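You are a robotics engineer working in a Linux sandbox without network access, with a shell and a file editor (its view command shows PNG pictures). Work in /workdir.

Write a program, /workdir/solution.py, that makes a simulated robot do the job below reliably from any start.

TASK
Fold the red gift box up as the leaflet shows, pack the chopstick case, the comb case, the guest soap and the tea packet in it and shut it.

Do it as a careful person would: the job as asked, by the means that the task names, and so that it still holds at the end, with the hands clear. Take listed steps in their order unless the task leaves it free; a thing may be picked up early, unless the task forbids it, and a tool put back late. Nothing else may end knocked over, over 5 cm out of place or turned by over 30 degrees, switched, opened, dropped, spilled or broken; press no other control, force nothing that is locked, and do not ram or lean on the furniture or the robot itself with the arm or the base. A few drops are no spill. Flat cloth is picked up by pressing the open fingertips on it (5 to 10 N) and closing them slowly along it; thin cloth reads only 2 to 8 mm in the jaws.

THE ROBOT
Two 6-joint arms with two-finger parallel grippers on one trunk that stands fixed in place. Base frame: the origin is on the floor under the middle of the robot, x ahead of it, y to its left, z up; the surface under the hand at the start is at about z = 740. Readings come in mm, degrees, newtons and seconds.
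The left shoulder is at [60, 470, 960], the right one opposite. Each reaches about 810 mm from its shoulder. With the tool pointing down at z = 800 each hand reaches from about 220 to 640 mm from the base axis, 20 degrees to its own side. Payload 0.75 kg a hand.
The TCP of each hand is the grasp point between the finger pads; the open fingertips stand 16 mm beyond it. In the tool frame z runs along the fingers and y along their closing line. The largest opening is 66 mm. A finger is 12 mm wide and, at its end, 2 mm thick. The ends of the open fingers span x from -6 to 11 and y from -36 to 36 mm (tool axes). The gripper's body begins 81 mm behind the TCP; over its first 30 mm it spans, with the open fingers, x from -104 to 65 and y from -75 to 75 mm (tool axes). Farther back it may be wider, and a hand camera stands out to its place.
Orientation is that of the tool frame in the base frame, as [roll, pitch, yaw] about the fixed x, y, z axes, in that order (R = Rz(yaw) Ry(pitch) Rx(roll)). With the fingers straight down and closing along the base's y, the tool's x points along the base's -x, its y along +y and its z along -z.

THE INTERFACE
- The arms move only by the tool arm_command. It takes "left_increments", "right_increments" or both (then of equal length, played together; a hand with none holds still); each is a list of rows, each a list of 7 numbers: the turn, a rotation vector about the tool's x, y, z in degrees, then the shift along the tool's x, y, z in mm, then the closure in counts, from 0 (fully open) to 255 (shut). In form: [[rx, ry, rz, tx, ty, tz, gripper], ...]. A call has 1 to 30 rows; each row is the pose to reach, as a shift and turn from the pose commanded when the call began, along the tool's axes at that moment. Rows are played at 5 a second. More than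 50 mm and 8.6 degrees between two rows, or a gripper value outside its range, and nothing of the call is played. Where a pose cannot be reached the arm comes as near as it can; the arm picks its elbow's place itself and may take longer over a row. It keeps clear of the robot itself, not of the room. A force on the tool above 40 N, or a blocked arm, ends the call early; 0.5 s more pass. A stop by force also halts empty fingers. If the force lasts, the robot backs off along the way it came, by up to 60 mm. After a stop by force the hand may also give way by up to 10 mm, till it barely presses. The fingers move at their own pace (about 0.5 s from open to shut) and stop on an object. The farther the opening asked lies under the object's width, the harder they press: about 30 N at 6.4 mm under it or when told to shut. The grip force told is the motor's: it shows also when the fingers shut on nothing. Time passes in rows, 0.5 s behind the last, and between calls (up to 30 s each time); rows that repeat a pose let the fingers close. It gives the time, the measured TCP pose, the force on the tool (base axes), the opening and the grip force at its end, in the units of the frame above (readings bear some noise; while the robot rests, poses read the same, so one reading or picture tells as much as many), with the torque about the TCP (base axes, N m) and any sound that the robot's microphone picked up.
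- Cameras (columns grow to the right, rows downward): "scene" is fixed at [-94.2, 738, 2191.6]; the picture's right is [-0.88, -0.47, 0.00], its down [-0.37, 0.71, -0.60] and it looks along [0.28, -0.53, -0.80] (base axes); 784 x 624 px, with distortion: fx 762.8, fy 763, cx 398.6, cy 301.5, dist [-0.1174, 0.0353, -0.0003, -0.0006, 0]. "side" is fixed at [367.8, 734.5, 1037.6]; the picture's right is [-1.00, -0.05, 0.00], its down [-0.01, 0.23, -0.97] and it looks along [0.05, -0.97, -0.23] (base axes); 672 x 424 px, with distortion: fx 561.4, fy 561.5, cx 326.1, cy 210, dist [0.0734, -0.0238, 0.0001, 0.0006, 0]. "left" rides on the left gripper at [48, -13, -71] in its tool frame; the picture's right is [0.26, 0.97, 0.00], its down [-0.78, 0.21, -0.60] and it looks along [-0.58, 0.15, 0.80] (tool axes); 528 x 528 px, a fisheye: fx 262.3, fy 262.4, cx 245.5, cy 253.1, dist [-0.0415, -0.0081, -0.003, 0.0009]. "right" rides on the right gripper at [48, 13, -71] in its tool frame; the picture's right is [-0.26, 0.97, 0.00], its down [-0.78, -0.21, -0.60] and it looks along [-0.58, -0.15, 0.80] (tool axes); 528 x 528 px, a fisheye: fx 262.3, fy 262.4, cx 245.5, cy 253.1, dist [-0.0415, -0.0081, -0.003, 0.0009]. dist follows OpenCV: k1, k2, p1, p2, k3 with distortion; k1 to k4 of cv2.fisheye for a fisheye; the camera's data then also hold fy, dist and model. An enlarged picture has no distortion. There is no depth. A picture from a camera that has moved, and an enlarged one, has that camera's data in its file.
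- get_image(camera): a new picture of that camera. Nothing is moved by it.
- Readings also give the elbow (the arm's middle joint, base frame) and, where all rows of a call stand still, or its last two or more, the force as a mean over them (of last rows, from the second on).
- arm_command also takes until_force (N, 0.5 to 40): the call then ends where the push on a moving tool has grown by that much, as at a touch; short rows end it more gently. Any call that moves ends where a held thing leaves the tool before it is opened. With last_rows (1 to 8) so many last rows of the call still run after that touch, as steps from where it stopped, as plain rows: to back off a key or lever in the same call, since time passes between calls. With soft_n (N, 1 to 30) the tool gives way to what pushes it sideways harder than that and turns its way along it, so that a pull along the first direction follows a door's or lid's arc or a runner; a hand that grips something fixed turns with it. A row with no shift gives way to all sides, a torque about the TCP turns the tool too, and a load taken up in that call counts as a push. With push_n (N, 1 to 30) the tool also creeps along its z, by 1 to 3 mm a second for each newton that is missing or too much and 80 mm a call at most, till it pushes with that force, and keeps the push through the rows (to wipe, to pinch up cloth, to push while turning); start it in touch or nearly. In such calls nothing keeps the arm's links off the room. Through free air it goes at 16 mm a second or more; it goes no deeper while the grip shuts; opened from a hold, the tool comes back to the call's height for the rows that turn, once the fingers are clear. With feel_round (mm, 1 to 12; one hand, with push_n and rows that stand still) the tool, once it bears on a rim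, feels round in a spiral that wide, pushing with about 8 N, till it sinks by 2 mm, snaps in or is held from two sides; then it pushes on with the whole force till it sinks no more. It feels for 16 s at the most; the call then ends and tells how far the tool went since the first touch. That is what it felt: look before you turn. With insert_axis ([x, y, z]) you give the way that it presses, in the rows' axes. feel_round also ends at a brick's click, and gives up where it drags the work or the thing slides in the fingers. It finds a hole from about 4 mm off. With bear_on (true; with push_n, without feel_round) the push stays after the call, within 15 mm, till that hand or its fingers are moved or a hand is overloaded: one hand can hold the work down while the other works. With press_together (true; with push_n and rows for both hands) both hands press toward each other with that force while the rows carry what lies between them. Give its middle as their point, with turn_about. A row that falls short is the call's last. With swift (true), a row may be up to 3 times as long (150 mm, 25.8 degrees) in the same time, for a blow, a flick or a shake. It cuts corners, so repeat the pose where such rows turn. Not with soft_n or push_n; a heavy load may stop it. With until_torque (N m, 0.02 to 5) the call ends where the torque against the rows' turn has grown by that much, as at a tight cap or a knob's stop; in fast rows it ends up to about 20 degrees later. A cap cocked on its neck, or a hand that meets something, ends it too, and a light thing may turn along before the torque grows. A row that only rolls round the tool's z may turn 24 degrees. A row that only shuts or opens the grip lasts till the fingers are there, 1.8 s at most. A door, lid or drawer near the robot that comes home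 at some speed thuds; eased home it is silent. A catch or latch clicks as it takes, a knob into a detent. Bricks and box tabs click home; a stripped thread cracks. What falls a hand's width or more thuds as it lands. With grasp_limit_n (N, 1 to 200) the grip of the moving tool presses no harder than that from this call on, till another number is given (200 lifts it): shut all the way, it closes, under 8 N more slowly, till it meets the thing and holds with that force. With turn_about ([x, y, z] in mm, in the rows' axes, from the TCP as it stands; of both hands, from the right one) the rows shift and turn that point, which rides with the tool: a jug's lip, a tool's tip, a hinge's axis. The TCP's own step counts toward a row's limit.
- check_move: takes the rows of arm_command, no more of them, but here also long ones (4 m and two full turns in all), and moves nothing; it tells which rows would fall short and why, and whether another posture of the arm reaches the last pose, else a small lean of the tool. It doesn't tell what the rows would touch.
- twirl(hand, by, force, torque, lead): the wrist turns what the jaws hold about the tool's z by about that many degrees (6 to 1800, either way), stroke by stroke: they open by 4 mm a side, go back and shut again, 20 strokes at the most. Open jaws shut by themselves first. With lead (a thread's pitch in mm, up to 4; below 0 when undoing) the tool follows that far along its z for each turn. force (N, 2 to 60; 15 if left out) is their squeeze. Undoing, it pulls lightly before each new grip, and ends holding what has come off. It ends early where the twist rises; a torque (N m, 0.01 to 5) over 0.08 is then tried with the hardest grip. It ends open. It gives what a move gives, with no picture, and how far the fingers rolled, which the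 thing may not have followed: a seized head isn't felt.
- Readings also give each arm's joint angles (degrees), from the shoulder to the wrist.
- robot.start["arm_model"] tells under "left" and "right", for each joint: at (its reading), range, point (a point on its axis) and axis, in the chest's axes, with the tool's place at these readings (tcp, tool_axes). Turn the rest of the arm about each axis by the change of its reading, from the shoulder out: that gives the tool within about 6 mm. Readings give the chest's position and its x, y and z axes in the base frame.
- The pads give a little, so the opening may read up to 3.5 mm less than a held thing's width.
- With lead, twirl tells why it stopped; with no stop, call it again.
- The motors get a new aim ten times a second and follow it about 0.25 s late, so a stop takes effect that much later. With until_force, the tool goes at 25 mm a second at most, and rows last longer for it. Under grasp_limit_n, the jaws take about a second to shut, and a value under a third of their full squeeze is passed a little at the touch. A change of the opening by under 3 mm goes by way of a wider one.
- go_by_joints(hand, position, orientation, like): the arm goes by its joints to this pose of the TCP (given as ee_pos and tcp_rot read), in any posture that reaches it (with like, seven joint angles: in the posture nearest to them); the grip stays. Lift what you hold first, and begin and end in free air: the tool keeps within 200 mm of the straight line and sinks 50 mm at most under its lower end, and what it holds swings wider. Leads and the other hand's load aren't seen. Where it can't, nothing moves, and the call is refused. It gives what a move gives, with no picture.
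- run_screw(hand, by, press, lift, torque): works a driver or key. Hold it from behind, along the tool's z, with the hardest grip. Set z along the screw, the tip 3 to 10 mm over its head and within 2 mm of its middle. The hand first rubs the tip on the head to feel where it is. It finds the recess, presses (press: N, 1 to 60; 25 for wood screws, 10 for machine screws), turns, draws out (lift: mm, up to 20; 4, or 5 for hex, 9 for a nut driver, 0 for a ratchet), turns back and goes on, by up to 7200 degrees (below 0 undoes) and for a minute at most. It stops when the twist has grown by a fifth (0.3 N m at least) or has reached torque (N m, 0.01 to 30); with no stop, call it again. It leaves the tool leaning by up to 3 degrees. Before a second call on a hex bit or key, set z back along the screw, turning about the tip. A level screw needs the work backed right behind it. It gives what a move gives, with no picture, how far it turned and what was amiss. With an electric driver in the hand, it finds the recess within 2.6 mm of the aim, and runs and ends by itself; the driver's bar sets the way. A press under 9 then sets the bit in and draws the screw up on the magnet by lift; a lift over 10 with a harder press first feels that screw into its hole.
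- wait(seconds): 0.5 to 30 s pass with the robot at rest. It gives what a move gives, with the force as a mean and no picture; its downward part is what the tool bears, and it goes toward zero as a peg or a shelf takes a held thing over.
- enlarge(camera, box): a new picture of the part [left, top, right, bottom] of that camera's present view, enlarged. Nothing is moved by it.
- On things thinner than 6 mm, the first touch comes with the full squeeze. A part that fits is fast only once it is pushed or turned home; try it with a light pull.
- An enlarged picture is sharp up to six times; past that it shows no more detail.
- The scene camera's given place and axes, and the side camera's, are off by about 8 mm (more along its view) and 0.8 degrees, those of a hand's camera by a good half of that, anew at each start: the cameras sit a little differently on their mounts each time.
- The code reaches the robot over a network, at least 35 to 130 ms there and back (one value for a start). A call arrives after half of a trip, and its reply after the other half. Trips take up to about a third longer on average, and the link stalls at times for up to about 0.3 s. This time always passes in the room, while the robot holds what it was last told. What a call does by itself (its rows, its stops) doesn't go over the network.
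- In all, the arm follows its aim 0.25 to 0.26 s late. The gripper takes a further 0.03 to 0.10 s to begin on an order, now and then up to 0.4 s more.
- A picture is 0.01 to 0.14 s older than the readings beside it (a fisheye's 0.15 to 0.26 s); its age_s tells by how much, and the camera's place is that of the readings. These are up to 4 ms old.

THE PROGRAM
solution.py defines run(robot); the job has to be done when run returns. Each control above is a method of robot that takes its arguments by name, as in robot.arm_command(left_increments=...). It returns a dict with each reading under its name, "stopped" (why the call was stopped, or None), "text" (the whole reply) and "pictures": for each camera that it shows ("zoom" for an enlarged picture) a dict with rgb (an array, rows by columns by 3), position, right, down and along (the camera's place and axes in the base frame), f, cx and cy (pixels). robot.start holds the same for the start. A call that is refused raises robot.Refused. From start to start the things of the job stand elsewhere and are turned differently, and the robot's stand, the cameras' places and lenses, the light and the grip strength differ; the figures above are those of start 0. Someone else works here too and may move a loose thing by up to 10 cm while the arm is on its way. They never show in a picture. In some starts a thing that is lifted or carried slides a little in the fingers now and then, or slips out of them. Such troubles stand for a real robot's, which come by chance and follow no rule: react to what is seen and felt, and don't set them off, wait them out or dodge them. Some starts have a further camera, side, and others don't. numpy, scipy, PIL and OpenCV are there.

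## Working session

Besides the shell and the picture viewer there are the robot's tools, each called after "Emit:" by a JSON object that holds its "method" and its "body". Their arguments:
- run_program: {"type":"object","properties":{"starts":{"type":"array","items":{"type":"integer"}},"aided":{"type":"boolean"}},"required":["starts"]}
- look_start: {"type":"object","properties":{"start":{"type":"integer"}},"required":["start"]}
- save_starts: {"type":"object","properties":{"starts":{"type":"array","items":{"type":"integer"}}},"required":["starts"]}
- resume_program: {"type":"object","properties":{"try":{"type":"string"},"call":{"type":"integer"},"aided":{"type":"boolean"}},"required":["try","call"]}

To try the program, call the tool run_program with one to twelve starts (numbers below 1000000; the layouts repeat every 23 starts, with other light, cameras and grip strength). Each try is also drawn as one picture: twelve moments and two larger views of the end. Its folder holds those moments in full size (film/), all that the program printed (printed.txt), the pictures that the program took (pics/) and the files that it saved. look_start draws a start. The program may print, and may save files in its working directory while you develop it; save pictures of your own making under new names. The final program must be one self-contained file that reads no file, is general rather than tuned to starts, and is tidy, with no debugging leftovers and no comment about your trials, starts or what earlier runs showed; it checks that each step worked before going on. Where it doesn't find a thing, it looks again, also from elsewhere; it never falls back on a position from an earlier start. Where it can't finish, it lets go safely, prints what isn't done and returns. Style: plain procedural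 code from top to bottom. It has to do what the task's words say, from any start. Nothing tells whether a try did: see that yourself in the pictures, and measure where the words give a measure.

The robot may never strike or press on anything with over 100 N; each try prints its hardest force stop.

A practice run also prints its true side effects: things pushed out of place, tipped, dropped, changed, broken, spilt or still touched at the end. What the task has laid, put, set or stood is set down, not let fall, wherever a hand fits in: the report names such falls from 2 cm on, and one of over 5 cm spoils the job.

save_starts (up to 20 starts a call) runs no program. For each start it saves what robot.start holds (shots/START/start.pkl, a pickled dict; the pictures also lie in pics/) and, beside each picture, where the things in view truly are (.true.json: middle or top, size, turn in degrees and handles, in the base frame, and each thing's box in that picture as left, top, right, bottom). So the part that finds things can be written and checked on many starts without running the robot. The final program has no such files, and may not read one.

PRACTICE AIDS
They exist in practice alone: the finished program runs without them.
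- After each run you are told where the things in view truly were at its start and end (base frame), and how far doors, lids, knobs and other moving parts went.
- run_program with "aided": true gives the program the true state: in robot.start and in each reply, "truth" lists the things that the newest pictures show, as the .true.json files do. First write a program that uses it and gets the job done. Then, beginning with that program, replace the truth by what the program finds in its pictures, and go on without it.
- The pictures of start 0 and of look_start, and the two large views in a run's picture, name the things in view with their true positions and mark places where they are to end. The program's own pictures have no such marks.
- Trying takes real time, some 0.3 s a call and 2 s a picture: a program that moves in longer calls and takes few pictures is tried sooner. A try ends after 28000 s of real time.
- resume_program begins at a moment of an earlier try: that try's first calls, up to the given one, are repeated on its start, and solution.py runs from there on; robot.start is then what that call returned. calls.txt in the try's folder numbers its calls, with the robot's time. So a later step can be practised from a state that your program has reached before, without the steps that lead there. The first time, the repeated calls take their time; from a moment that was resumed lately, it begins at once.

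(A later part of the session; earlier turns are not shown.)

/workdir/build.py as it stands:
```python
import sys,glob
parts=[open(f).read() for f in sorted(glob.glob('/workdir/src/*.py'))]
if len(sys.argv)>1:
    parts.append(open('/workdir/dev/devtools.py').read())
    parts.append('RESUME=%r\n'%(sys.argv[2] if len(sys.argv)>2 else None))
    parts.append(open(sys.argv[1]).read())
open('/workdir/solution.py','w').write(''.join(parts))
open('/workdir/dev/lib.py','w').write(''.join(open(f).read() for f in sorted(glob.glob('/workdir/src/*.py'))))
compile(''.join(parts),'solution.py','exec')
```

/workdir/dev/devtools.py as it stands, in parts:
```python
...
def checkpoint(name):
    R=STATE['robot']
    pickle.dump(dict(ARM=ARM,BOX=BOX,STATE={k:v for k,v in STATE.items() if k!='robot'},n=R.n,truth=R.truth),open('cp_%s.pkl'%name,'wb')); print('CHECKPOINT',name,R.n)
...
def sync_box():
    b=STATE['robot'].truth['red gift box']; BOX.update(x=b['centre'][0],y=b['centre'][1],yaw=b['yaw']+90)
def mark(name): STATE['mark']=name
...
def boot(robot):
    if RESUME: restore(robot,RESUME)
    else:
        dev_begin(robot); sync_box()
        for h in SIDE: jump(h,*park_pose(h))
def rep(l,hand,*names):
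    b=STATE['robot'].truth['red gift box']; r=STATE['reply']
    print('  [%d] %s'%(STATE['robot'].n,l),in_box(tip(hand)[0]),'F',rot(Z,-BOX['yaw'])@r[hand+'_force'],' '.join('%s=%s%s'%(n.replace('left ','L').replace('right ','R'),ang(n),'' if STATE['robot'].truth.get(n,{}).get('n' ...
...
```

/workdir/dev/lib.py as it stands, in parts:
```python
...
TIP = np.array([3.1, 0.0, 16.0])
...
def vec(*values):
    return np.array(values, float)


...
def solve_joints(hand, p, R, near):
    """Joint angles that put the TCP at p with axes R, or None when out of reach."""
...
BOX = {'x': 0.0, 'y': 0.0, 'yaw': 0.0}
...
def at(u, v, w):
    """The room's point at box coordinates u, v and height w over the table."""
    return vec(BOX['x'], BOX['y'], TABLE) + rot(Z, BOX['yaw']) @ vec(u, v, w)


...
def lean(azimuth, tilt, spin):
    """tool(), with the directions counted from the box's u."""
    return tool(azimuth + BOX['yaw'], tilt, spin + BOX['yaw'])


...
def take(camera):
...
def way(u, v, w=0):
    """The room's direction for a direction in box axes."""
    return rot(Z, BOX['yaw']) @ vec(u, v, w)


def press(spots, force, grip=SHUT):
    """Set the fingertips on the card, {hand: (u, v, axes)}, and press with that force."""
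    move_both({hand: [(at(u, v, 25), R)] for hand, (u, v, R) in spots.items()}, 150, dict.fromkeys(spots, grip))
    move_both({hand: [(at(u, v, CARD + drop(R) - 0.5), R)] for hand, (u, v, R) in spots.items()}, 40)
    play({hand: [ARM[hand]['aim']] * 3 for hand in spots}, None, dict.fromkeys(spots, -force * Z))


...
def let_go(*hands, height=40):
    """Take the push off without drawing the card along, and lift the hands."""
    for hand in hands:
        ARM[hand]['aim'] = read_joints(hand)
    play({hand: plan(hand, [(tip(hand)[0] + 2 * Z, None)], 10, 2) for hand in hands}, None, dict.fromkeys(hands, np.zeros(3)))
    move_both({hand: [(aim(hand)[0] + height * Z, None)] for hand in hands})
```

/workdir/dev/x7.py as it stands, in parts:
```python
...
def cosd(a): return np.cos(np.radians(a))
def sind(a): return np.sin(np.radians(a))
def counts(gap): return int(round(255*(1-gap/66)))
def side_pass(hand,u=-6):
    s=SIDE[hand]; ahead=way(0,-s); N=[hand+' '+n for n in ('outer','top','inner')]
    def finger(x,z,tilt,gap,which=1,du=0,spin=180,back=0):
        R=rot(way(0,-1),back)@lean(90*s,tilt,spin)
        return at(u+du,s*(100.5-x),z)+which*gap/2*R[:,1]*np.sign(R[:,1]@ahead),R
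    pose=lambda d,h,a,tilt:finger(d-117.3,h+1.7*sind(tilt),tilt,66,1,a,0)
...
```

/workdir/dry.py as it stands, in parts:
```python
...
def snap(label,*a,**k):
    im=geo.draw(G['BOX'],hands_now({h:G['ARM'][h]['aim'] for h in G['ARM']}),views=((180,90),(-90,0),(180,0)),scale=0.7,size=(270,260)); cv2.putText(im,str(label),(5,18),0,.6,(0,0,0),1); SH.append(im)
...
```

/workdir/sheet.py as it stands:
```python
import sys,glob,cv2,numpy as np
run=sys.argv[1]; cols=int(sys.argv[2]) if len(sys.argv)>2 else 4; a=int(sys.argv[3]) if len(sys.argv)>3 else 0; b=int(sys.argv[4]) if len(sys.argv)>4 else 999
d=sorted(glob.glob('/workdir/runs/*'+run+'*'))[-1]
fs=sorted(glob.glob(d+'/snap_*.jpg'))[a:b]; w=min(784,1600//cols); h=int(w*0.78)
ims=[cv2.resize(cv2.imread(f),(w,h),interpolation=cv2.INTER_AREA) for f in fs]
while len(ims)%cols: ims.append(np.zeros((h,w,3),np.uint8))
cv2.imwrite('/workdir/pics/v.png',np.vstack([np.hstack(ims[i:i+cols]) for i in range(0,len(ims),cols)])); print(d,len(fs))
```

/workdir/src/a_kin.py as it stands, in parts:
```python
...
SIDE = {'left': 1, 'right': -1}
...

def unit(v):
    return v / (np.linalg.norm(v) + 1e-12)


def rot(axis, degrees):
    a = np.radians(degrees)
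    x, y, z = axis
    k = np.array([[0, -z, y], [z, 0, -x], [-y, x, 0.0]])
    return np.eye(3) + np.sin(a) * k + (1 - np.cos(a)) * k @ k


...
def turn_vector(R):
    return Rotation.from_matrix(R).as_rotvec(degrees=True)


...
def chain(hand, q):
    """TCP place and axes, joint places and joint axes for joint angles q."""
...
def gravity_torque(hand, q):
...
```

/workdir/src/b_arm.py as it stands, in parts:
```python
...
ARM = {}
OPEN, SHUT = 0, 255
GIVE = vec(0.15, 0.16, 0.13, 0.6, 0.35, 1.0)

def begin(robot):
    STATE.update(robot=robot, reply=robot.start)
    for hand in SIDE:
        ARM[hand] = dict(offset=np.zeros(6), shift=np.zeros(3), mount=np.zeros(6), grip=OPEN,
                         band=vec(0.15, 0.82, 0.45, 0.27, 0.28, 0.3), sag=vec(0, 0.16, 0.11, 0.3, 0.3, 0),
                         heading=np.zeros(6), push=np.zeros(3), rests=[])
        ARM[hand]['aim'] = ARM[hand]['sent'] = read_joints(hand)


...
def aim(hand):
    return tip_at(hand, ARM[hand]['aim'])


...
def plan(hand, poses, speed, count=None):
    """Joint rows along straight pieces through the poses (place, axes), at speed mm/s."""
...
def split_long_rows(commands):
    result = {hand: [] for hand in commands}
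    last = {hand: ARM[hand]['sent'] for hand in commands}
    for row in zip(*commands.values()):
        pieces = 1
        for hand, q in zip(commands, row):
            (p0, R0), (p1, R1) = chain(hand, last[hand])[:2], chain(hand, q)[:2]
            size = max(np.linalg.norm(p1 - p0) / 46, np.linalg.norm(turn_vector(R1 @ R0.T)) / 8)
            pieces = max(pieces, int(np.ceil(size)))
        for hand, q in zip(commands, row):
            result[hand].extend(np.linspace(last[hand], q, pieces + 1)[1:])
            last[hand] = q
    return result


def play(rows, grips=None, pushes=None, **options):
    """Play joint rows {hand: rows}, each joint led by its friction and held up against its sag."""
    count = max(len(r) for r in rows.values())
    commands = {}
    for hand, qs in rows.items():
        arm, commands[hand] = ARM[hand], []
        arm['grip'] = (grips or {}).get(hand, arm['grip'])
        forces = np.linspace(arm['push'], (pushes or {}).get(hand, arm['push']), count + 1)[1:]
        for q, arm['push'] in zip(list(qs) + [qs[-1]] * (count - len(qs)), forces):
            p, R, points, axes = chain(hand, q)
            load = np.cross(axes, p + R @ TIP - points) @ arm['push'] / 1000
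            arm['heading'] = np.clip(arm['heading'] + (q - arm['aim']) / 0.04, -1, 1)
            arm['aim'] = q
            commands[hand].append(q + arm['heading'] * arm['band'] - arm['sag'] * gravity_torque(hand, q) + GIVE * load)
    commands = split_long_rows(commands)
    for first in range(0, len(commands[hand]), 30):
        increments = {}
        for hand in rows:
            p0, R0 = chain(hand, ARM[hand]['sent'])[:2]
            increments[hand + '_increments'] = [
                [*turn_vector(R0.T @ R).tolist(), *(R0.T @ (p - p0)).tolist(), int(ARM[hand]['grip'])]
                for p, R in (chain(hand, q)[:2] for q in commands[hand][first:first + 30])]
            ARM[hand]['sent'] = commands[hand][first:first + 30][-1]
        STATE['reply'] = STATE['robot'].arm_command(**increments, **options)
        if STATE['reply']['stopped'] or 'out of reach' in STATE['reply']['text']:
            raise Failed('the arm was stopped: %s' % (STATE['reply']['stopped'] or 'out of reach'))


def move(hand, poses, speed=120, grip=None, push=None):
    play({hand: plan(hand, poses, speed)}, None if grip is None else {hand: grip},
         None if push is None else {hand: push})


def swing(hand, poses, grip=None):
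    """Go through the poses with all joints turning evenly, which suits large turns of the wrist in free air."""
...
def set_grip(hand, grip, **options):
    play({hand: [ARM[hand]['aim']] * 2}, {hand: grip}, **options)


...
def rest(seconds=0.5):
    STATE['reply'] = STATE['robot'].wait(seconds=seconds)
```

```bash
cd /workdir; cat dev/geo.py; python3 sheet.py 044 3; ls runs/044_start9 | head -30; ls start0/pics
```

```text
"""Clearances between grippers, panels and fixed things (MuJoCo used only as a distance engine)."""
import sys,numpy as np,mujoco,cv2
sys.path.insert(0,'/workdir/dev')
import lib
from scipy.spatial.transform import Rotation as Rot
from scipy.spatial import ConvexHull
def boxv(x0,x1,y0,y1,d0,d1): return [(x,y,-d) for x in (x0,x1) for y in (y0,y1) for d in (d0,d1)]
def finger(s):
    sec=[(0,5,1.5),(46,21.5,22),(66,28,27),(88,22,27)]
    return [(a*w,s*y,-d) for d,w,t in sec for a in (-1,1) for y in (0,t)]
def pieces(h):
    s=lib.SIDE[h]
    return {'fp':finger(1),'fm':finger(-1),'rail':boxv(-23,17,-76,76,88,118),'wrist':boxv(-33,27,-36,36,118,235),
      'fish':boxv(15,62,-13*s-13,-13*s+13,85,112),'dummy':boxv(-113,-65,-23,23,115,158),'strut':boxv(-70,-20,-12,12,125,160)}
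def hull(pts): return np.array(pts,float)
G={}
for h in lib.SIDE:
    for n,v in pieces(h).items(): G[h[0].upper()+n]=hull(v)
    G[h[0].upper()+'fore']=hull([(x,y,z) for x in (0,300) for y in (-24,24) for z in (-24,24)])
for n,p in lib.PANELS.items(): G[n]=hull([(u,v,w) for u,v in p[3] for w in (-.75,.75)])
FIX={'table':(215,900,-800,800,700,740),'plate':(-200,183,-604,604,790,832),'post1':(314,336,284,306,740,820),'post2':(404,426,284,306,740,820),'board':(525,560,220,400,740,885)}
for n,(a,b,c,d,e,f) in FIX.items(): G[n]=hull([(x,y,z) for x in (a,b) for y in (c,d) for z in (e,f)])
G['leaflet']=hull([(x,y,z) for y in (-290,200) for x,z in ((655,740),(670,740),(770,1060),(785,1060))])
names=list(G)
xml='<mujoco><asset>'+''.join('<mesh name="m%d" vertex="%s"/>'%(i,' '.join('%g'%x for x in G[n].ravel()/1000)) for i,n in enumerate(names))+'</asset><worldbody>'+''.join('<body mocap="true"><geom type="mesh" mesh="m%d"/></body>'%i for i in range(len(names)))+'</worldbody></mujoco>'
M=mujoco.MjModel.from_xml_string(xml); D=mujoco.MjData(M); POSE={n:(np.eye(3),np.zeros(3)) for n in names}
def put(n,R,t):
    i=names.index(n); POSE[n]=(R,t); D.mocap_pos[i]=t/1000; D.mocap_quat[i]=np.roll(Rot.from_matrix(R).as_quat(),1)
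def pose(box,hands):
    Q,c=box.get('tip',(np.eye(3),np.zeros(3)))
    for n,(R,t) in lib.frames(box).items(): put(n,Q@R,c+Q@(t-c))
    for h,(p,R,gap) in hands.items():
        k=h[0].upper()
        for n in pieces(h): put(k+n,R,p+R@np.array([0,{'fp':gap/2,'fm':-gap/2}.get(n,0),0]))
        q=lib.solve_joints(h,p-R@lib.TIP,R,lib.vec(0,0,90,0,60,0))
        if q is None: put(k+'fore',np.eye(3),lib.vec(0,0,3000)); continue
        pts=lib.chain(h,q)[2]; a=lib.unit(pts[4]-pts[2]); b=lib.unit(np.cross(lib.Z,a)); put(k+'fore',np.stack([a,b,np.cross(a,b)],1),pts[2])
    mujoco.mj_kinematics(M,D)
def clear(box,hands,limit=25,panels=True):
    pose(box,hands); out={}
    own={h:[n for n in names if n[0]==h[0].upper()] for h in hands}
    pairs=[(a,b) for h in hands for a in own[h] for b in list(FIX)+['leaflet']+(list(lib.PANELS) if panels else [])]
    if len(hands)==2: pairs+=[(a,b) for a in own['left'] for b in own['right']]
    for a,b in pairs:
        i,j=names.index(a),names.index(b)
        if np.linalg.norm(D.geom_xpos[i]-D.geom_xpos[j])>M.geom_rbound[i]+M.geom_rbound[j]+limit/1000: continue
        d=mujoco.mj_geomDistance(M,D,i,j,limit/1000,None)*1000
        if d<limit-1e-6 and d!=0: out[a,b]=d
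    return out
def draw(box,hands,views=((0,90),(90,0),(180,0)),scale=1.1,size=(500,420),centre=None):
    pose(box,hands); ims=[]; c=np.array([box['x']+20,box['y'],830]) if centre is None else centre
    for az,el in views:
        a,e=np.radians([az,el]); f=-np.array([np.cos(a)*np.cos(e),np.sin(a)*np.cos(e),np.sin(e)]); r=np.array([-np.sin(a),np.cos(a),0]); u=np.cross(r,f)
        im=np.full((size[1],size[0],3),245,np.uint8); items=[]
        for n in names:
            if n[0] in 'LR' and {'L':'left','R':'right'}[n[0]] not in hands: continue
            R,t=POSE[n]; P=G[n]@R.T+t-c; items.append((-1e9*(n=='table')-(P@f).mean(),n,np.stack([P@r,-P@u],1)*scale+np.array(size)/2))
        for _,n,P in sorted(items,key=lambda x:x[0]):
            H=cv2.convexHull(np.int32(P*8)); col=(60,60,220) if n in lib.PANELS else (200,120,40) if n[0]=='L' else (60,160,60) if n[0]=='R' else (170,170,170)
            o=im.copy(); cv2.fillConvexPoly(o,H,col,cv2.LINE_AA,3); im=cv2.addWeighted(o,.35,im,.65,0); cv2.polylines(im,[H],True,tuple(x//2 for x in col),1,cv2.LINE_AA,3)
        ims.append(im)
    return np.hstack(ims)
/workdir/runs/044_start9 7
calls.txt
cp_G.pkl
cp_H.pkl
cp_I.pkl
film
film.png
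log.pkl
pics
printed.txt
snap_0200.jpg
snap_0214.jpg
snap_0221.jpg
snap_0240.jpg
snap_0247.jpg
snap_0276.jpg
snap_0283.jpg
solution.py
000_left.json
000_left.png
000_right.json
000_right.png
000_scene.json
000_scene.png
000_side.json
000_side.png
```

View /workdir/pics/v.png

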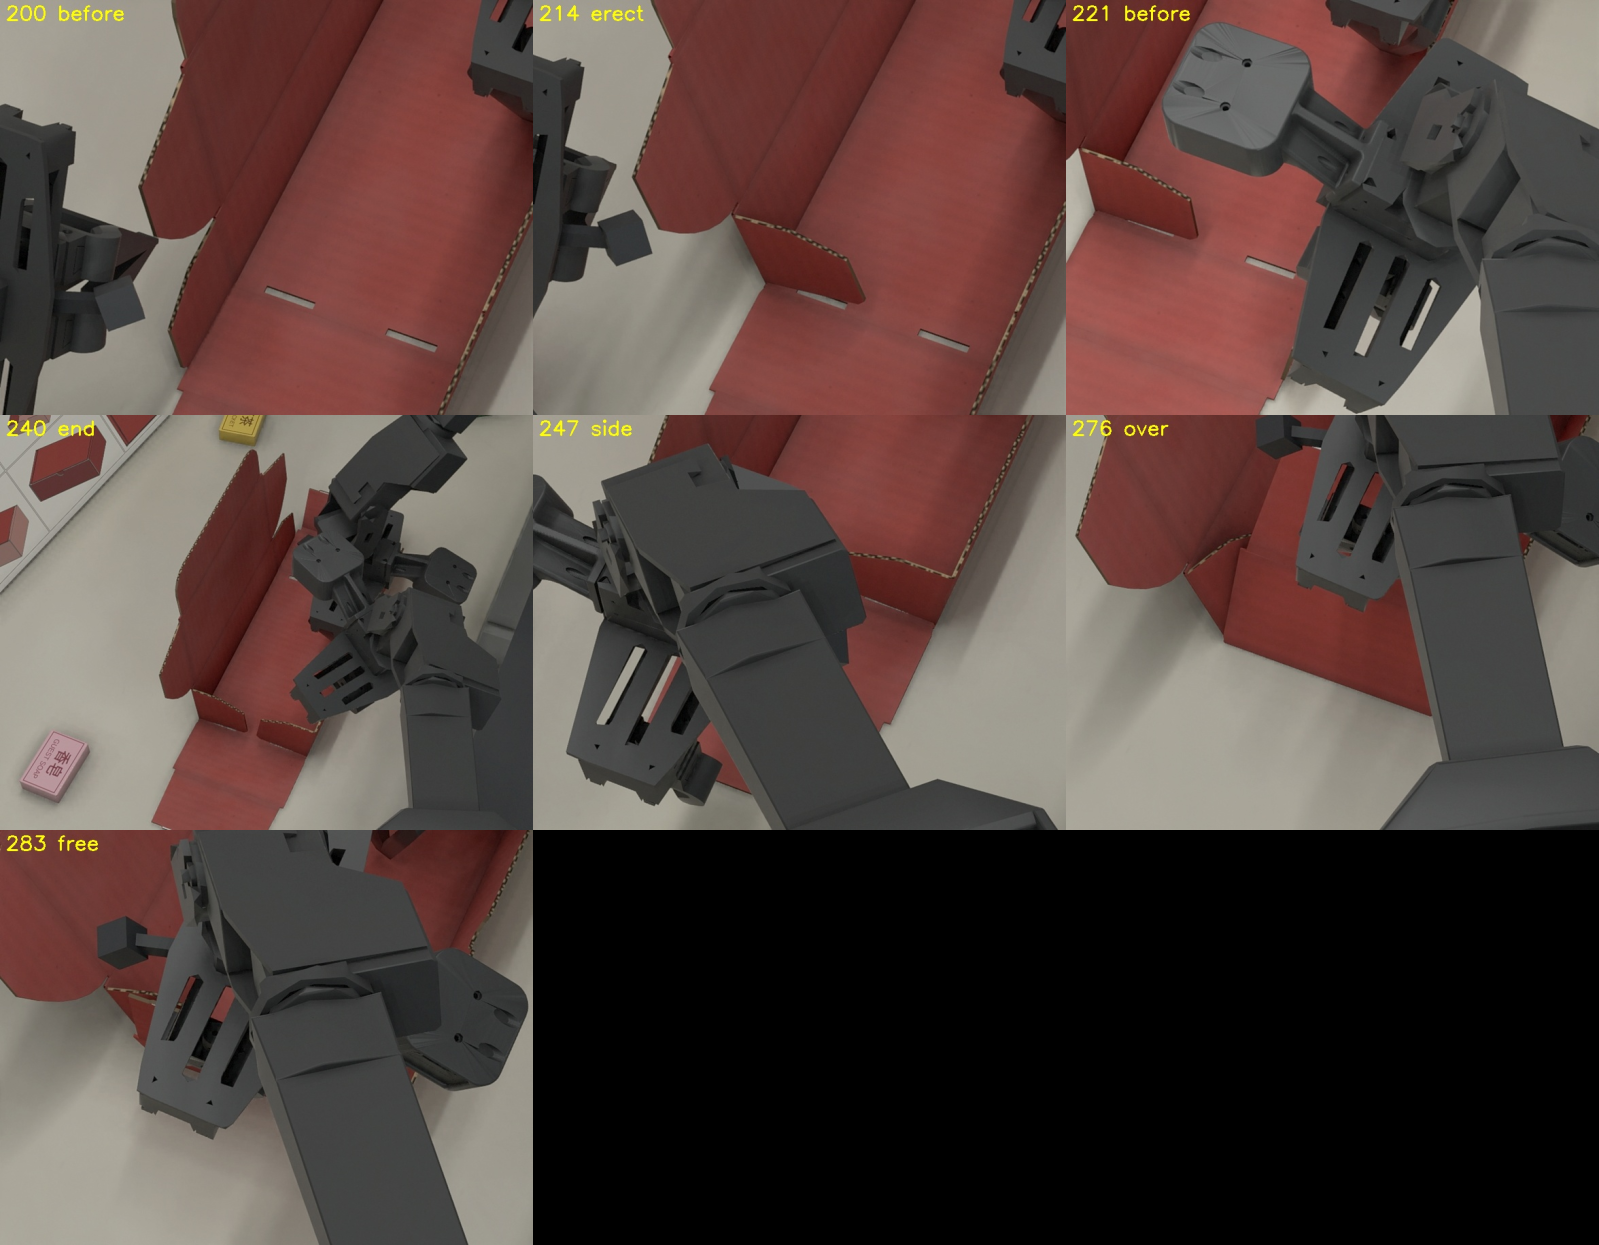

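```bash
cd /workdir; python3 - <<'E'
import re
p='src/a_kin.py'; s=open(p).read()
s=s.replace('''def unit(v):''','''def cosd(degrees):
    return np.cos(np.radians(degrees))


def sind(degrees):
    return np.sin(np.radians(degrees))


def unit(v):''',1); open(p,'w').write(s)
p='src/b_arm.py'; s=open(p).read()
s=s.replace('''def begin(robot):''','''def counts(gap):
    """The gripper's closure for an opening in mm."""
    return int(round(255 * (1 - gap / 66)))


def begin(robot):''',1)
s=s.replace("(p0, R0), (p1, R1) = chain(hand, last[hand])[:2], chain(hand, q)[:2]","(p0, R0), (p1, R1) = chain(hand, last[hand][:6])[:2], chain(hand, q[:6])[:2]")
s=s.replace("last = {hand: ARM[hand]['sent'] for hand in commands}","last = {hand: np.r_[ARM[hand]['sent'], rows[0][6]] for hand, rows in commands.items()}")
s=s.replace('''def play(rows, grips=None, pushes=None, **options):''','''def closures(start, end, count):
    """Closures for count rows, in even steps that are large enough for the fingers to take directly."""
    steps = int(np.clip(abs(end - start) // 13, 1, count))
    return start + (end - start) * np.ceil(np.linspace(0, steps, count + 1)[1:] - 1e-6) / steps


def play(rows, grips=None, pushes=None, gradual=False, **options):''')
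s=s.replace('''        arm['grip'] = (grips or {}).get(hand, arm['grip'])
''','''        grip = (grips or {}).get(hand, arm['grip'])
        jaws, arm['grip'] = closures(arm['grip'] if gradual else grip, grip, count), grip
''')
s=s.replace("for q, arm['push'] in zip(list(qs) + [qs[-1]] * (count - len(qs)), forces):","for q, arm['push'], jaw in zip(list(qs) + [qs[-1]] * (count - len(qs)), forces, jaws):")
s=s.replace('''            commands[hand].append(q + arm['heading'] * arm['band'] - arm['sag'] * gravity_torque(hand, q) + GIVE * load)
''','''            lead = arm['heading'] * arm['band'] - arm['sag'] * gravity_torque(hand, q) + GIVE * load
            commands[hand].append(np.r_[q + lead, jaw])
''')
s=s.replace('''            increments[hand + '_increments'] = [
                [*turn_vector(R0.T @ R).tolist(), *(R0.T @ (p - p0)).tolist(), int(ARM[hand]['grip'])]
                for p, R in (chain(hand, q)[:2] for q in commands[hand][first:first + 30])]
            ARM[hand]['sent'] = commands[hand][first:first + 30][-1]
''','''            increments[hand + '_increments'] = []
            for row in commands[hand][first:first + 30]:
                p, R = chain(hand, row[:6])[:2]
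                increments[hand + '_increments'].append(
                    [*turn_vector(R0.T @ R).tolist(), *(R0.T @ (p - p0)).tolist(), int(round(row[6]))])
                ARM[hand]['sent'] = row[:6]
''')
s=s.replace('''def move(hand, poses, speed=120, grip=None, push=None):
    play({hand: plan(hand, poses, speed)}, None if grip is None else {hand: grip},
         None if push is None else {hand: push})''','''def move(hand, poses, speed=120, grip=None, push=None, gradual=False):
    play({hand: plan(hand, poses, speed)}, None if grip is None else {hand: grip},
         None if push is None else {hand: push}, gradual)''')
open(p,'w').write(s)
E
cat > dev/x8.py <<'E'
def run(robot):
    boot(robot); hand='left'
    if 'DRY' in globals():
        BOX.update({'x':379,'y':-97,'yaw':0,'right top':38,'right inner':39,'back':85,'front':82,'left back ear':90,'left front ear':88}); move('left',[(at(-78,80,111),lean(160,22,-30))]); swing('right',[(at(-36,-62,2),lean(-90,0,180))],60)
    mark('rehold'); let_go('right',height=8); R=lean(-135,8,160); press({'right':(-10,-72,R)},20,130)
    side_pass(hand)
def side_pass(hand,u=5):
    s=SIDE[hand]; ahead=way(0,-s); N=[hand+' '+n for n in ('outer','top','inner')]
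    def finger(x,z,tilt,gap,back=0,du=0):
        R=lean(90*s,tilt,0)@rot(Y,-back)
        return at(u+du,s*(100.5-x),z)+gap/2*R[:,1]*np.sign(R[:,1]@ahead),R
    def go(label,x,z,tilt,gap,back=0,speed=40,du=0,push=None):
        move(hand,[finger(x,z,tilt,gap,back,du)],speed,counts(gap),push,True); rep(label,hand,*N)
    def state(a,b): BOX.update({N[0]:a,N[1]:b})
    sync_box(); mark('stroke')
    swing(hand,[finger(-150,70,3,66)],grip=OPEN)
    move(hand,[finger(-121.5,8,3,66,0,6)]); go('land',-121.5,-2,3,66,0,30,6)
    go('slid',-115.3,-1.5,3,66,0,15,0,8*ahead); go('lift',-115.3,6,3,66,0,15); go('off',-122.3,6,3,66,0,30,0,0*Z); mark('hook')
    move(hand,[finger(-122.3,9,30,66,0,6)]); go('land',-122.3,-0.7,30,66,0,30,6)
    go('slid',-113.3,-0.2,30,66,0,15,0,4*ahead); state(5,2)
    go('up',-113,12,33,66,5,30,0,2*ahead); state(12,4)
    go('up',-110,24,42,55,15,30,0,0*Z); mark('deep')
    go('deep',-98,16,45,34,22)
    def clamp(outer,total,r=35,down=0): return finger(-60*cosd(outer)-r*cosd(total),60*sind(outer)+r*sind(total)+1-down,90-total,0,22)
    state(2,43); set_grip(hand,SHUT); rep('shut',hand,*N); take('scene'); rep('shut',hand,*N); mark('bend')
    for t in (60,75,90): state(1,t); move(hand,[clamp(1,t)],40); rep('bend %d'%t,hand,*N)
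    play({hand:[ARM[hand]['aim']]*3},None,{hand:-10*Z}); rep('pressed',hand,*N)
    state(1,112); move(hand,[clamp(0,112)],40); rep('112',hand,*N); rest(10); snap('112',half=130,centre=at(0,s*130,40)); mark('raise')
    move(hand,[clamp(3,100)],40,push=0*Z); rep('eased',hand,*N)
    for a,t in ((20,100),(45,100),(22,95)): state(a,t-a); move(hand,[clamp(a,t)],40); rep('raise %d'%a,hand,*N)
    set_grip(hand,OPEN); rep('open',hand,*N); take('scene'); rep('open',hand,*N)
    checkpoint('H'); mark('under'); state(20,75)
    go('under',-68,14,28,66,22); go('under',-54,13,30,66,22); mark('outer')
    for a in (35,50,65,78,88):
        state(a,75); r=52; go('outer %d'%a,-r*cosd(a)-sind(a),r*sind(a)-cosd(a),33,66,22)
    snap('88',half=130,centre=at(0,s*100,40)); mark('roll')
    for d,z,T,gap in ((0,38,25,50),(30,28,15,42),(60,22,5,26),(90,18,0,8)):
        state(88,90+d); go('roll %d'%d,-1,z,T,gap,22,20); take('scene'); rep('   ',hand,*N,'front','back')
    set_grip(hand,SHUT); rep('shut',hand,*N); rest(2); snap('shut',half=130,centre=at(0,s*100,40))
    set_grip(hand,counts(30)); rep('open',hand,*N); move(hand,[(aim(hand)[0]+70*Z,None),(at(-40,200,150),None)]); snap('free',half=130,centre=at(0,s*100,40)); checkpoint('I')
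E
python3 build.py dev/x8.py && python3 dry.py 9
```

```text
dry ok, time 84
 
rehold 
stroke 
hook   !! left PITCH 19 STEP 15
deep   !! left PITCH 21 ROLL 150 STEP 19
bend Ldummy/lid:3 Ldummy/tuck:3  !! left PITCH -77 ROLL 159 STEP 39
raise Ldummy/lid:5  !! left PITCH -71 ROLL 153
under   !! left PITCH -48 ROLL 158
outer   !! left PITCH -11 ROLL 172
roll Ldummy/tuck:3 Ldummy/lid:3  !! left PITCH -59 ROLL 166
```

```bash
cd /workdir/dev; cat > b6.py <<'E'
from best import *
BOX.update({'x':380,'y':-97,'yaw':0,'back':85,'front':85})
for hand in ('left','right'):
  s=SIDE[hand]; ahead=way(0,-s); print(hand)
  def finger(x,z,tilt,gap,back=0,u=5,spin=0):
    R=lean(90*s,tilt,0)@rot(Y,back)@rot(Z,spin)
    return at(u,s*(100.5-x),z)+gap/2*R[:,1]*np.sign(R[:,1]@ahead),R
  print(-finger(0,0,0,0,20)[1][:,2]*100)
  for x,z,T,g in ((-121,0,3,66),(-121,0,30,66),(-98,16,45,34),(-60,36,0,0),(-47,33,-22,0),(-54,13,30,66),(-1,50,33,66),(-1,38,25,50),(-1,28,15,42),(-1,18,0,8)):
    print((x,z,T,g),end='')
    for b in (-20,0,20):
        p,R=finger(x,z,T,g,b); q=solve_joints(hand,p-R@TIP,R,vec(0,0,90,0,60,0)); print('  ',None if q is None else q[1:],end='')
    print()
E
python3 b6.py
```

```text
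left
[34. -0. 94.]
(-121, 0, 3, 66)   [ 39.  96.  27.  34. -77.]   [ 44.  82.  -3.  51. -47.]   [ 55.  63. -16.  76. -36.]
(-121, 0, 30, 66)   [  32.  115.   62.   -5. -116.]   [ 36. 103. -49.  31.   2.]   [ 46.  84. -43.  59.  -3.]
(-98, 16, 45, 34)   [ 33. 121.  38. -25. -93.]   [ 37. 108. -82.  36.  36.]   [ 46.  90. -60.  60.  17.]
(-60, 36, 0, 0)   [ 39.  86.  24.  46. -73.]   [ 45.  72.   0.  63. -51.]   [ 58.  50. -14.  87. -43.]
(-47, 33, -22, 0)   [ 56.  57.  28.  79. -68.]   [ 69.  29.  12. 101. -56.]   None
(-54, 13, 30, 66)   [ 36. 102.  -4.   6. -55.]   [ 40.  90. -39.  34. -15.]   [ 51.  70. -41.  62. -14.]
(-1, 50, 33, 66)   [ 36.  93.   0.  13. -63.]   [ 41.  80. -36.  38. -24.]   [ 54.  58. -41.  67. -21.]
(-1, 38, 25, 50)   [ 39.  88.  12.  22. -72.]   [ 45.  75. -23.  43. -36.]   [ 58.  51. -33.  72. -30.]
(-1, 28, 15, 42)   [ 44.  79.  17.  35. -75.]   [ 50.  65. -11.  54. -47.]   [ 65.  37. -25.  82. -40.]
(-1, 18, 0, 8)   [ 51.  68.  22.  54. -73.]   [ 59.  49.   0.  72. -55.]   None
right
[34. -0. 94.]
(-121, 0, 3, 66)   [ 23. 130. -46.  12.  79.]   [ 28. 116.   5.  35.  24.]   [38. 99. 12. 61. 16.]
(-121, 0, 30, 66)   [ 22. 139. -64. -23.  90.]   [ 26. 124.  55.  37. -35.]   [ 36. 106.  37.  61. -19.]
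(-98, 16, 45, 34)   [ 26. 140. 115.  41. -92.]   [ 30. 125.  71.  48. -55.]   [ 39. 107.  49.  67. -36.]
(-60, 36, 0, 0)   [ 19. 125. -33.  24.  69.]   [ 25. 111.   0.  44.  33.]   [36. 94. 10. 69. 23.]
(-47, 33, -22, 0)   [ 30. 110. -39.  51.  74.]   [ 35.  96. -18.  65.  53.]   [45. 79. -4. 85. 42.]
(-54, 13, 30, 66)   [ 21. 133. -61. -16.  99.]   [ 26. 119.  54.  35. -23.]   [ 36. 101.  40.  60. -11.]
(-1, 50, 33, 66)   [ 18. 128. 101.  12. -54.]   [ 23. 114.  52.  37. -13.]   [34. 97. 43. 63. -6.]
(-1, 38, 25, 50)   [ 20. 126.  59.   6. -14.]   [ 26. 112.  39.  35.   1.]   [36. 94. 35. 62.  3.]
(-1, 28, 15, 42)   [ 23. 121. -16.  12.  61.]   [ 28. 107.  20.  37.  20.]   [39. 90. 25. 64. 14.]
(-1, 18, 0, 8)   [ 27. 115. -33.  28.  75.]   [ 33. 101.   0.  46.  40.]   [43. 84. 12. 70. 29.]
```

```bash
cd /workdir; cat > dev/x8.py <<'E'
def run(robot):
    boot(robot); hand='left'
    if 'DRY' in globals():
        BOX.update({'x':379,'y':-97,'yaw':0,'right top':38,'right inner':39,'back':85,'front':82,'left back ear':90,'left front ear':88}); move('left',[(at(-78,80,111),lean(160,22,-30))]); swing('right',[(at(-36,-62,2),lean(-90,0,180))],60)
    mark('rehold'); let_go('right',height=8); R=lean(-135,8,160); press({'right':(-10,-72,R)},20,130)
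    side_pass(hand)
def side_pass(hand,u=-8):
    s=SIDE[hand]; ahead=way(0,-s); N=[hand+' '+n for n in ('outer','top','inner')]; spin=0; which=1
    def finger(x,z,tilt,gap,du=0):
        R=lean(90*s,tilt,spin)
        return at(u+du,s*(100.5-x),z)+which*gap/2*R[:,1]*np.sign(R[:,1]@ahead),R
    def go(label,x,z,tilt,gap,speed=40,du=0,push=None):
        move(hand,[finger(x,z,tilt,gap,du)],speed,counts(gap),push,True); rep(label,hand,*N)
    def state(a,b,c=0): BOX.update({N[0]:a,N[1]:b,N[2]:c})
    sync_box(); mark('stroke')
    swing(hand,[finger(-150,70,3,66)],grip=OPEN)
    move(hand,[finger(-121.5,8,3,66,6)]); go('land',-121.5,-2,3,66,30,6)
    go('slid',-115.3,-1.5,3,66,15,0,8*ahead); go('lift',-115.3,6,3,66,15); go('off',-122.3,6,3,66,30,0,0*Z); mark('hook')
    move(hand,[finger(-122.3,9,28,66,6)]); go('land',-122.3,-0.7,28,66,30,6)
    go('slid',-113.3,-0.2,28,66,15,0,4*ahead)
    for a,T,gap in ((8,26,66),(16,20,66),(30,10,66),(50,8,50),(70,8,30),(85,10,24)):
        r=57.5-min(a/6,8); state(2,a); mark('arc')
        go('arc %d'%a,-56.3-r*cosd(a)-a/25,r*sind(a)-1.5,T,gap,30,0,4*max(0,1-a/30)*ahead)
    rest(5); take('scene'); rep('held',hand,*N); mark('release'); state(4,30)
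    move(hand,[finger(-85,42,10,30),finger(-110,30,10,50),finger(-125,30,10,66)],60,OPEN); move(hand,[finger(-125,100,10,66)]); take('scene'); rep('free',hand,*N)
    checkpoint('H'); mark('over'); spin=180; which=-1
    swing(hand,[finger(-120,90,14,30)],grip=counts(30)); go('down',-120,24,14,30,80)
    for t,x,z in ((40,-104,28),(60,-90,40),(75,-77,45),(92,-61,46)): state(3,t); go('arc %d'%t,x,z,14,30)
    for a,gap in ((20,30),(45,45),(70,60),(86,60)):
        mark('raise %d'%a); state(a,92); t=a+92; go('raise %d'%a,-59*cosd(a)-43*cosd(t)-2*sind(t),59*sind(a)+43*sind(t)-2*cosd(t),12,gap)
    snap('88',half=130,centre=at(0,s*100,40)); mark('roll')
    for d,T,gap in ((20,10,52),(40,8,40),(60,5,28),(75,2,18),(90,0,8)):
        state(88,90,d); go('roll %d'%d,4.8+40*cosd(d)+sind(d),57-40*sind(d)+cosd(d),T,gap,20); take('scene'); rep('   ',hand,*N,'front','back')
    set_grip(hand,SHUT); rep('shut',hand,*N); rest(2); snap('shut',half=130,centre=at(0,s*100,40))
    set_grip(hand,counts(30)); rep('open',hand,*N); move(hand,[(aim(hand)[0]+70*Z,None),(at(-40,200,150),None)]); snap('free',half=130,centre=at(0,s*100,40)); checkpoint('I')
E
python3 build.py dev/x8.py && python3 dry.py 9
```

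```text
dry ok, time 79
 
rehold 
stroke 
hook 
arc 
release 
over 
raise 20 
raise 45 
raise 70 
raise 86 
roll 
```

```bash
cd /workdir; python3 build.py dev/x8.py /workdir/runs/044_start9/cp_G.pkl
```

```text
(no output)
```

Emit:
{"method": "resume_program", "body": {"try": "044_start9", "call": 240, "aided": true}}

```text
start 9: the program ran to its end; ended at 480 s after 52 calls; force stops 0; side effects: gift box is still touched; picture: runs/045_start9/film.png
truly, at the start (base frame, mm): red gift box middle [362.0, -110.0, 741.0], turned -92.0 degrees; chopstick case middle [322.0, 215.0, 748.0], turned -45.0 degrees; red gift box inside top [366.0, -110.0, 742.0], turned -92.0 degrees; comb case middle [309.0, -510.0, 748.0], turned -144.0 degrees; guest soap middle [538.0, 106.0, 749.0], turned 88.0 degrees; tea packet middle [552.0, -375.0, 749.0], turned 98.0 degrees; red gift box right inner wall middle [357.0, -300.0, 741.0], turned to 0.0 degrees (shut 90.0, open 0.0); red gift box right wall top middle [358.0, -270.0, 741.0], turned to 0.0 degrees (shut 90.0, open 0.0); red gift box left front ear middle [283.0, 15.0, 741.0], turned to -0.0 degrees (shut 90.0, open 0.0); red gift box right outer wall middle [359.0, -239.0, 741.0], turned to 0.0 degrees (shut 90.0, open 0.0); red gift box left outer wall middle [366.0, 20.0, 741.0], turned to 0.0 degrees (shut 90.0, open 0.0); red gift box left wall top middle [367.0, 51.0, 741.0], turned to 0.0 degrees (shut 90.0, open 0.0); red gift box right back ear middle [442.0, -235.0, 741.0], turned to 0.0 degrees (shut 90.0, open 0.0); red gift box left inner wall middle [367.0, 81.0, 741.0], turned to 0.0 degrees (shut 90.0, open 0.0); red gift box right front ear middle [276.0, -230.0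, 741.0], turned to -0.0 degrees (shut 90.0, open 0.0); red gift box front wall middle [278.0, -107.0, 741.0], turned to 0.0 degrees (shut 90.0, open 0.0)
truly, at the end (base frame, mm): red gift box middle [382.0, -95.0, 741.0], turned -90.0 degrees; chopstick case middle [322.0, 215.0, 748.0], turned -45.0 degrees; red gift box inside top [386.0, -95.0, 742.0], turned -90.0 degrees; comb case middle [309.0, -510.0, 748.0], turned -144.0 degrees; guest soap middle [538.0, 106.0, 749.0], turned 88.0 degrees; tea packet middle [552.0, -375.0, 749.0], turned 98.0 degrees; red gift box right outer wall middle [381.0, -225.0, 742.0], turned to 1.6 degrees (shut 90.0, open 0.0); red gift box right front ear middle [320.0, -218.0, 768.0], turned to -1.2 degrees (shut 90.0, open 0.0); red gift box front wall middle [322.0, -95.0, 769.0], turned to 81.6 degrees (shut 90.0, open 0.0); red gift box right wall top middle [381.0, -255.0, 744.0], turned to 37.4 degrees (shut 90.0, open 0.0); red gift box right back ear middle [440.0, -219.0, 768.0], turned to -0.9 degrees (shut 90.0, open 0.0); red gift box right inner wall middle [381.0, -263.0, 773.0], turned to 38.5 degrees (shut 90.0, open 0.0); red gift box back wall middle [441.0, -96.0, 769.0], turned to 83.8 degrees (shut 90.0, open 0.0); red gift box right lid wing middle [448.0, -210.0, 854.0], turned to 1.0 degrees (shut 90.0, open 0.0); red gift box left inner wall middle [383.0, 68.0, 775.0], turned to 12.2 degrees (shut 90.0, open 0.0); red gift box lid middle [449.0, -96.0, 852.0], turned to 0.9 degrees (shut 90.0, open 0.0)
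truly, parts that move: red gift box right inner wall turns from 90 (shut) to 0 (open) degrees: 0 at the start, 0 to 38.7 on the way, 38.5 at the end; red gift box right wall top turns from 90 (shut) to 0 (open) degrees: 0 at the start, 0 to 37.5 on the way, 37.4 at the end; red gift box left front ear turns from 90 (shut) to 0 (open) degrees: -0 at the start, -0.9 to 147.3 on the way, 87.6 at the end; red gift box right outer wall turns from 90 (shut) to 0 (open) degrees: 0 at the start, 0 to 1.6 on the way, 1.6 at the end; red gift box left outer wall turns from 90 (shut) to 0 (open) degrees: 0 at the start, -0.1 to 16.2 on the way, 1.5 at the end; red gift box left wall top turns from 90 (shut) to 0 (open) degrees: 0 at the start, -0.6 to 130.3 on the way, 67.6 at the end; red gift box right back ear turns from 90 (shut) to 0 (open) degrees: 0 at the start, -1 to 0 on the way, -0.9 at the end; red gift box left inner wall turns from 90 (shut) to 0 (open) degrees: 0 at the start, 0 to 28.6 on the way, 12.2 at the end

  [272] raise 20 [ -6.4 158.3  57.4] F [-6.1  9.   1.2] Louter=16.2 Ltop=68.3 Linner=26.9 [382.0, -96.0, 741.0] 0.0 0 gap 29.7
  [273] raise 45 [ -7.  136.1  67.8] F [-7.2  9.   0.9] Louter=9.6 Ltop=62.6 Linner=19.5 [382.0, -96.0, 741.0] 0.0 0 gap 45.6
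  [274] raise 70 [ -6.2 111.5  65. ] F [-6.7 11.8  0.7] Louter=9.0 Ltop=78.5 Linner=24.2 [382.0, -96.0, 741.0] 0.0 0 gap 59.9
  [275] raise 86 [-6.3 93.2 57.9] F [-6.8 10.7  1.2] Louter=11.7 Ltop=97.4 Linner=24.9 [382.0, -95.0, 741.0] 0.0 0 gap 59.9
[276 466s] 88 | ([382.0, -95.0, 741.0], 0.0, 0) back=84? front=81 Lbackear=90 Lfrontear=88 Linner=25 Louter=12 Ltop=98 Rinner=39? Router=2 Rtop=37
  [277] roll 20 [-6.4 84.6 41.9] F [-6.9 12.1  1.9] Louter=5.7 Ltop=119.2 Linner=24.7 [382.0, -95.0, 741.0] 0.0 0 gap 51.7
  [278]     [-6.4 84.6 41.9] F [-6.9 12.1  1.9] Louter=5.7 Ltop=119.2 Linner=24.7 front=81.4 back=83.8? [382.0, -95.0, 741.0] 0.0 0 gap 51.7
  [279] roll 40 [-7.4 84.6 32.1] F [-5.2  8.   3.4] Louter=1.6 Ltop=130.2 Linner=23.8 [382.0, -95.0, 741.0] 0.0 0 gap 40.3
  [280]     [-7.4 84.6 32.1] F [-5.2  8.   3.4] Louter=1.5 Ltop=130.3 Linner=23.8 front=81.4 back=83.8? [382.0, -95.0, 741.0] 0.0 0 gap 40.3
  [281] roll 60 [-7.5 86.5 26.5] F [-7.5 11.2  2.5] Louter=-0.0 Ltop=124.1 Linner=20.7 [382.0, -95.0, 741.0] 0.0 0 gap 28.3
  [282]     [-7.5 86.5 26.5] F [-7.5 11.2  2.5] Louter=-0.0 Ltop=124.0 Linner=20.7 front=81.4 back=83.8? [382.0, -95.0, 741.0] 0.0 0 gap 28.3
  [283] roll 75 [-7.8 92.4 20.1] F [-7.8 13.9  1.6] Louter=1.5 Ltop=67.6 Linner=12.2 [382.0, -95.0, 741.0] 0.0 0 gap 18.1
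  [284]     [-7.8 92.4 20.1] F [-7.8 13.9  1.6] Louter=1.5 Ltop=67.6 Linner=12.2 front=81.4 back=83.8? [382.0, -95.0, 741.0] 0.0 0 gap 18.1
  [285] roll 90 [-7.9 97.8 19.3] F [-7.8 13.4  1.8] Louter=1.5 Ltop=67.6 Linner=12.2 [382.0, -95.0, 741.0] 0.0 0 gap 8.6
  [286]     [-7.9 97.8 19.3] F [-7.8 13.4  1.8] Louter=1.5 Ltop=67.6 Linner=12.2 front=81.4 back=83.8? [382.0, -95.0, 741.0] 0.0 0 gap 8.6
  [287] shut [-7.8 97.8 19.5] F [ 2.8 -3.2  4.5] Louter=1.5 Ltop=67.6 Linner=12.2 [382.0, -95.0, 741.0] 0.0 0 gap 0.8
[289 476s] shut | ([382.0, -95.0, 741.0], 0.0, 0) back=84? front=82 Lbackear=90 Lfrontear=91 Linner=12 Ltop=68 Rinner=39? Router=2 Rtop=37
  [290] open [-7.5 96.8 19.4] F [-0.9  0.6  0.6] Louter=1.5 Ltop=67.6 Linner=12.2 [382.0, -95.0, 741.0] 0.0 0 gap 29.9
[292 480s] free | ([382.0, -95.0, 741.0], 0.0, 0) back=84 front=82 Lbackear=90? Lfrontear=88? Linner=12 Ltop=68? Rinner=38 Router=2 Rtop=37
CHECKPOINT I 292
```

```bash
cd /workdir; head -36 runs/045_start9/printed.txt; python3 sheet.py 045 3
```

```text
  [248] land [  0.5 185.1   4. ] F [-1.7  2.2  3.8] Louter=0.1 Ltop=-0.6 Linner=1.0 [380.0, -96.0, 741.0] 0.0 0 gap 66.1
  [249] slid [ -3.4 184.3   1.2] F [-5.6 12.4  3.4] Louter=0.0 Ltop=-0.5 Linner=0.7 [380.0, -96.0, 741.0] 0.0 0 gap 66.1
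  [250] lift [ -8.  176.7   9.8] F [ 1.9 -2.9 -4.2] Louter=0.8 Ltop=1.0 Linner=1.1 [380.0, -96.0, 741.0] 0.0 0 gap 66.1
  [251] off [ -8.6 189.1   5.4] F [ 7.5 -9.6 -5.5] Louter=0.7 Ltop=1.0 Linner=1.0 [380.0, -96.0, 741.0] 0.0 0 gap 66.1
  [253] land [ -1.2 194.2  15.3] F [-5.9  5.   3.7] Louter=0.6 Ltop=1.0 Linner=1.0 [380.0, -96.0, 741.0] 0.0 0 gap 66.0
  [254] slid [ -4.3 187.3  15.2] F [-6.2  8.3  3.1] Louter=0.7 Ltop=1.0 Linner=1.0 [381.0, -96.0, 741.0] 0.0 0 gap 66.1
  [255] arc 8 [ -6.2 186.2  20.1] F [-1.   2.  -6.7] Louter=3.5 Ltop=2.0 Linner=1.8 [380.0, -96.0, 741.0] 0.0 0 gap 66.1
  [256] arc 16 [ -4.6 181.7  25.1] F [-6.5  9.2  2.6] Louter=5.0 Ltop=6.3 Linner=6.0 [380.0, -96.0, 741.0] 0.0 0 gap 66.1
  [257] arc 30 [ -3.7 175.7  30.4] F [-6.8 10.6  1.8] Louter=4.8 Ltop=13.3 Linner=13.0 [381.0, -96.0, 741.0] 0.0 0 gap 66.1
  [258] arc 50 [ -5.6 169.1  40.5] F [-6.   9.7  2.2] Louter=11.8 Ltop=18.8 Linner=17.4 [381.0, -96.0, 741.0] 0.0 0 gap 50.3
  [259] arc 70 [ -5.8 164.7  47.4] F [-1.2  3.1 -5. ] Louter=10.8 Ltop=29.6 Linner=25.6 [381.0, -96.0, 741.0] 0.0 0 gap 29.7
  [260] arc 85 [ -5.6 154.3  50.1] F [-2.8  5.2 -2.2] Louter=14.0 Ltop=39.3 Linner=25.7 [381.0, -96.0, 741.0] 0.0 0 gap 23.8
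  [262] held [ -5.6 152.6  51.6] F [-1.5  4.1 -0.6] Louter=15.3 Ltop=40.2 Linner=25.7 [381.0, -96.0, 741.0] 0.0 0 gap 23.8
  [265] free [ -5.  192.5 105.9] F [ 0.  -0.3 -6.2] Louter=2.5? Ltop=20.3 Linner=11.5 [381.0, -96.0, 741.0] 0.0 0 gap 65.7
CHECKPOINT H 265
  [267] down [ -8.  234.   20.9] F [ 2.2 -1.8  3.3] Louter=2.5 Ltop=20.3 Linner=11.5 [381.0, -95.0, 741.0] 0.0 0 gap 29.7
  [268] arc 40 [ -7.8 223.3  23.5] F [-9.7 11.3  5.8] Louter=-0.1 Ltop=24.2 Linner=14.6 [381.0, -95.0, 741.0] 0.0 0 gap 29.0
  [269] arc 60 [ -6.8 207.   38.6] F [-1.5  2.7 -4.1] Louter=-0.0 Ltop=37.3 Linner=23.8 [382.0, -96.0, 741.0] 0.0 0 gap 29.6
  [270] arc 75 [ -5.9 193.7  43.2] F [-7.3  8.   3.9] Louter=-0.0 Ltop=47.4 Linner=28.3 [382.0, -96.0, 741.0] 0.0 0 gap 29.7
  [271] arc 92 [ -5.7 178.2  42.3] F [-6.   8.8  2.6] Louter=-0.0 Ltop=63.0 Linner=28.6 [382.0, -96.0, 741.0] 0.0 0 gap 29.7
  [272] raise 20 [ -6.4 158.3  57.4] F [-6.1  9.   1.2] Louter=16.2 Ltop=68.3 Linner=26.9 [382.0, -96.0, 741.0] 0.0 0 gap 29.7
  [273] raise 45 [ -7.  136.1  67.8] F [-7.2  9.   0.9] Louter=9.6 Ltop=62.6 Linner=19.5 [382.0, -96.0, 741.0] 0.0 0 gap 45.6
  [274] raise 70 [ -6.2 111.5  65. ] F [-6.7 11.8  0.7] Louter=9.0 Ltop=78.5 Linner=24.2 [382.0, -96.0, 741.0] 0.0 0 gap 59.9
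  [275] raise 86 [-6.3 93.2 57.9] F [-6.8 10.7  1.2] Louter=11.7 Ltop=97.4 Linner=24.9 [382.0, -95.0, 741.0] 0.0 0 gap 59.9
[276 466s] 88 | ([382.0, -95.0, 741.0], 0.0, 0) back=84? front=81 Lbackear=90 Lfrontear=88 Linner=25 Louter=12 Ltop=98 Rinner=39? Router=2 Rtop=37
  [277] roll 20 [-6.4 84.6 41.9] F [-6.9 12.1  1.9] Louter=5.7 Ltop=119.2 Linner=24.7 [382.0, -95.0, 741.0] 0.0 0 gap 51.7
  [278]     [-6.4 84.6 41.9] F [-6.9 12.1  1.9] Louter=5.7 Ltop=119.2 Linner=24.7 front=81.4 back=83.8? [382.0, -95.0, 741.0] 0.0 0 gap 51.7
  [279] roll 40 [-7.4 84.6 32.1] F [-5.2  8.   3.4] Louter=1.6 Ltop=130.2 Linner=23.8 [382.0, -95.0, 741.0] 0.0 0 gap 40.3
  [280]     [-7.4 84.6 32.1] F [-5.2  8.   3.4] Louter=1.5 Ltop=130.3 Linner=23.8 front=81.4 back=83.8? [382.0, -95.0, 741.0] 0.0 0 gap 40.3
  [281] roll 60 [-7.5 86.5 26.5] F [-7.5 11.2  2.5] Louter=-0.0 Ltop=124.1 Linner=20.7 [382.0, -95.0, 741.0] 0.0 0 gap 28.3
  [282]     [-7.5 86.5 26.5] F [-7.5 11.2  2.5] Louter=-0.0 Ltop=124.0 Linner=20.7 front=81.4 back=83.8? [382.0, -95.0, 741.0] 0.0 0 gap 28.3
  [283] roll 75 [-7.8 92.4 20.1] F [-7.8 13.9  1.6] Louter=1.5 Ltop=67.6 Linner=12.2 [382.0, -95.0, 741.0] 0.0 0 gap 18.1
  [284]     [-7.8 92.4 20.1] F [-7.8 13.9  1.6] Louter=1.5 Ltop=67.6 Linner=12.2 front=81.4 back=83.8? [382.0, -95.0, 741.0] 0.0 0 gap 18.1
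  [285] roll 90 [-7.9 97.8 19.3] F [-7.8 13.4  1.8] Louter=1.5 Ltop=67.6 Linner=12.2 [382.0, -95.0, 741.0] 0.0 0 gap 8.6
  [286]     [-7.9 97.8 19.3] F [-7.8 13.4  1.8] Louter=1.5 Ltop=67.6 Linner=12.2 front=81.4 back=83.8? [382.0, -95.0, 741.0] 0.0 0 gap 8.6
  [287] shut [-7.8 97.8 19.5] F [ 2.8 -3.2  4.5] Louter=1.5 Ltop=67.6 Linner=12.2 [382.0, -95.0, 741.0] 0.0 0 gap 0.8
/workdir/runs/045_start9 3
```

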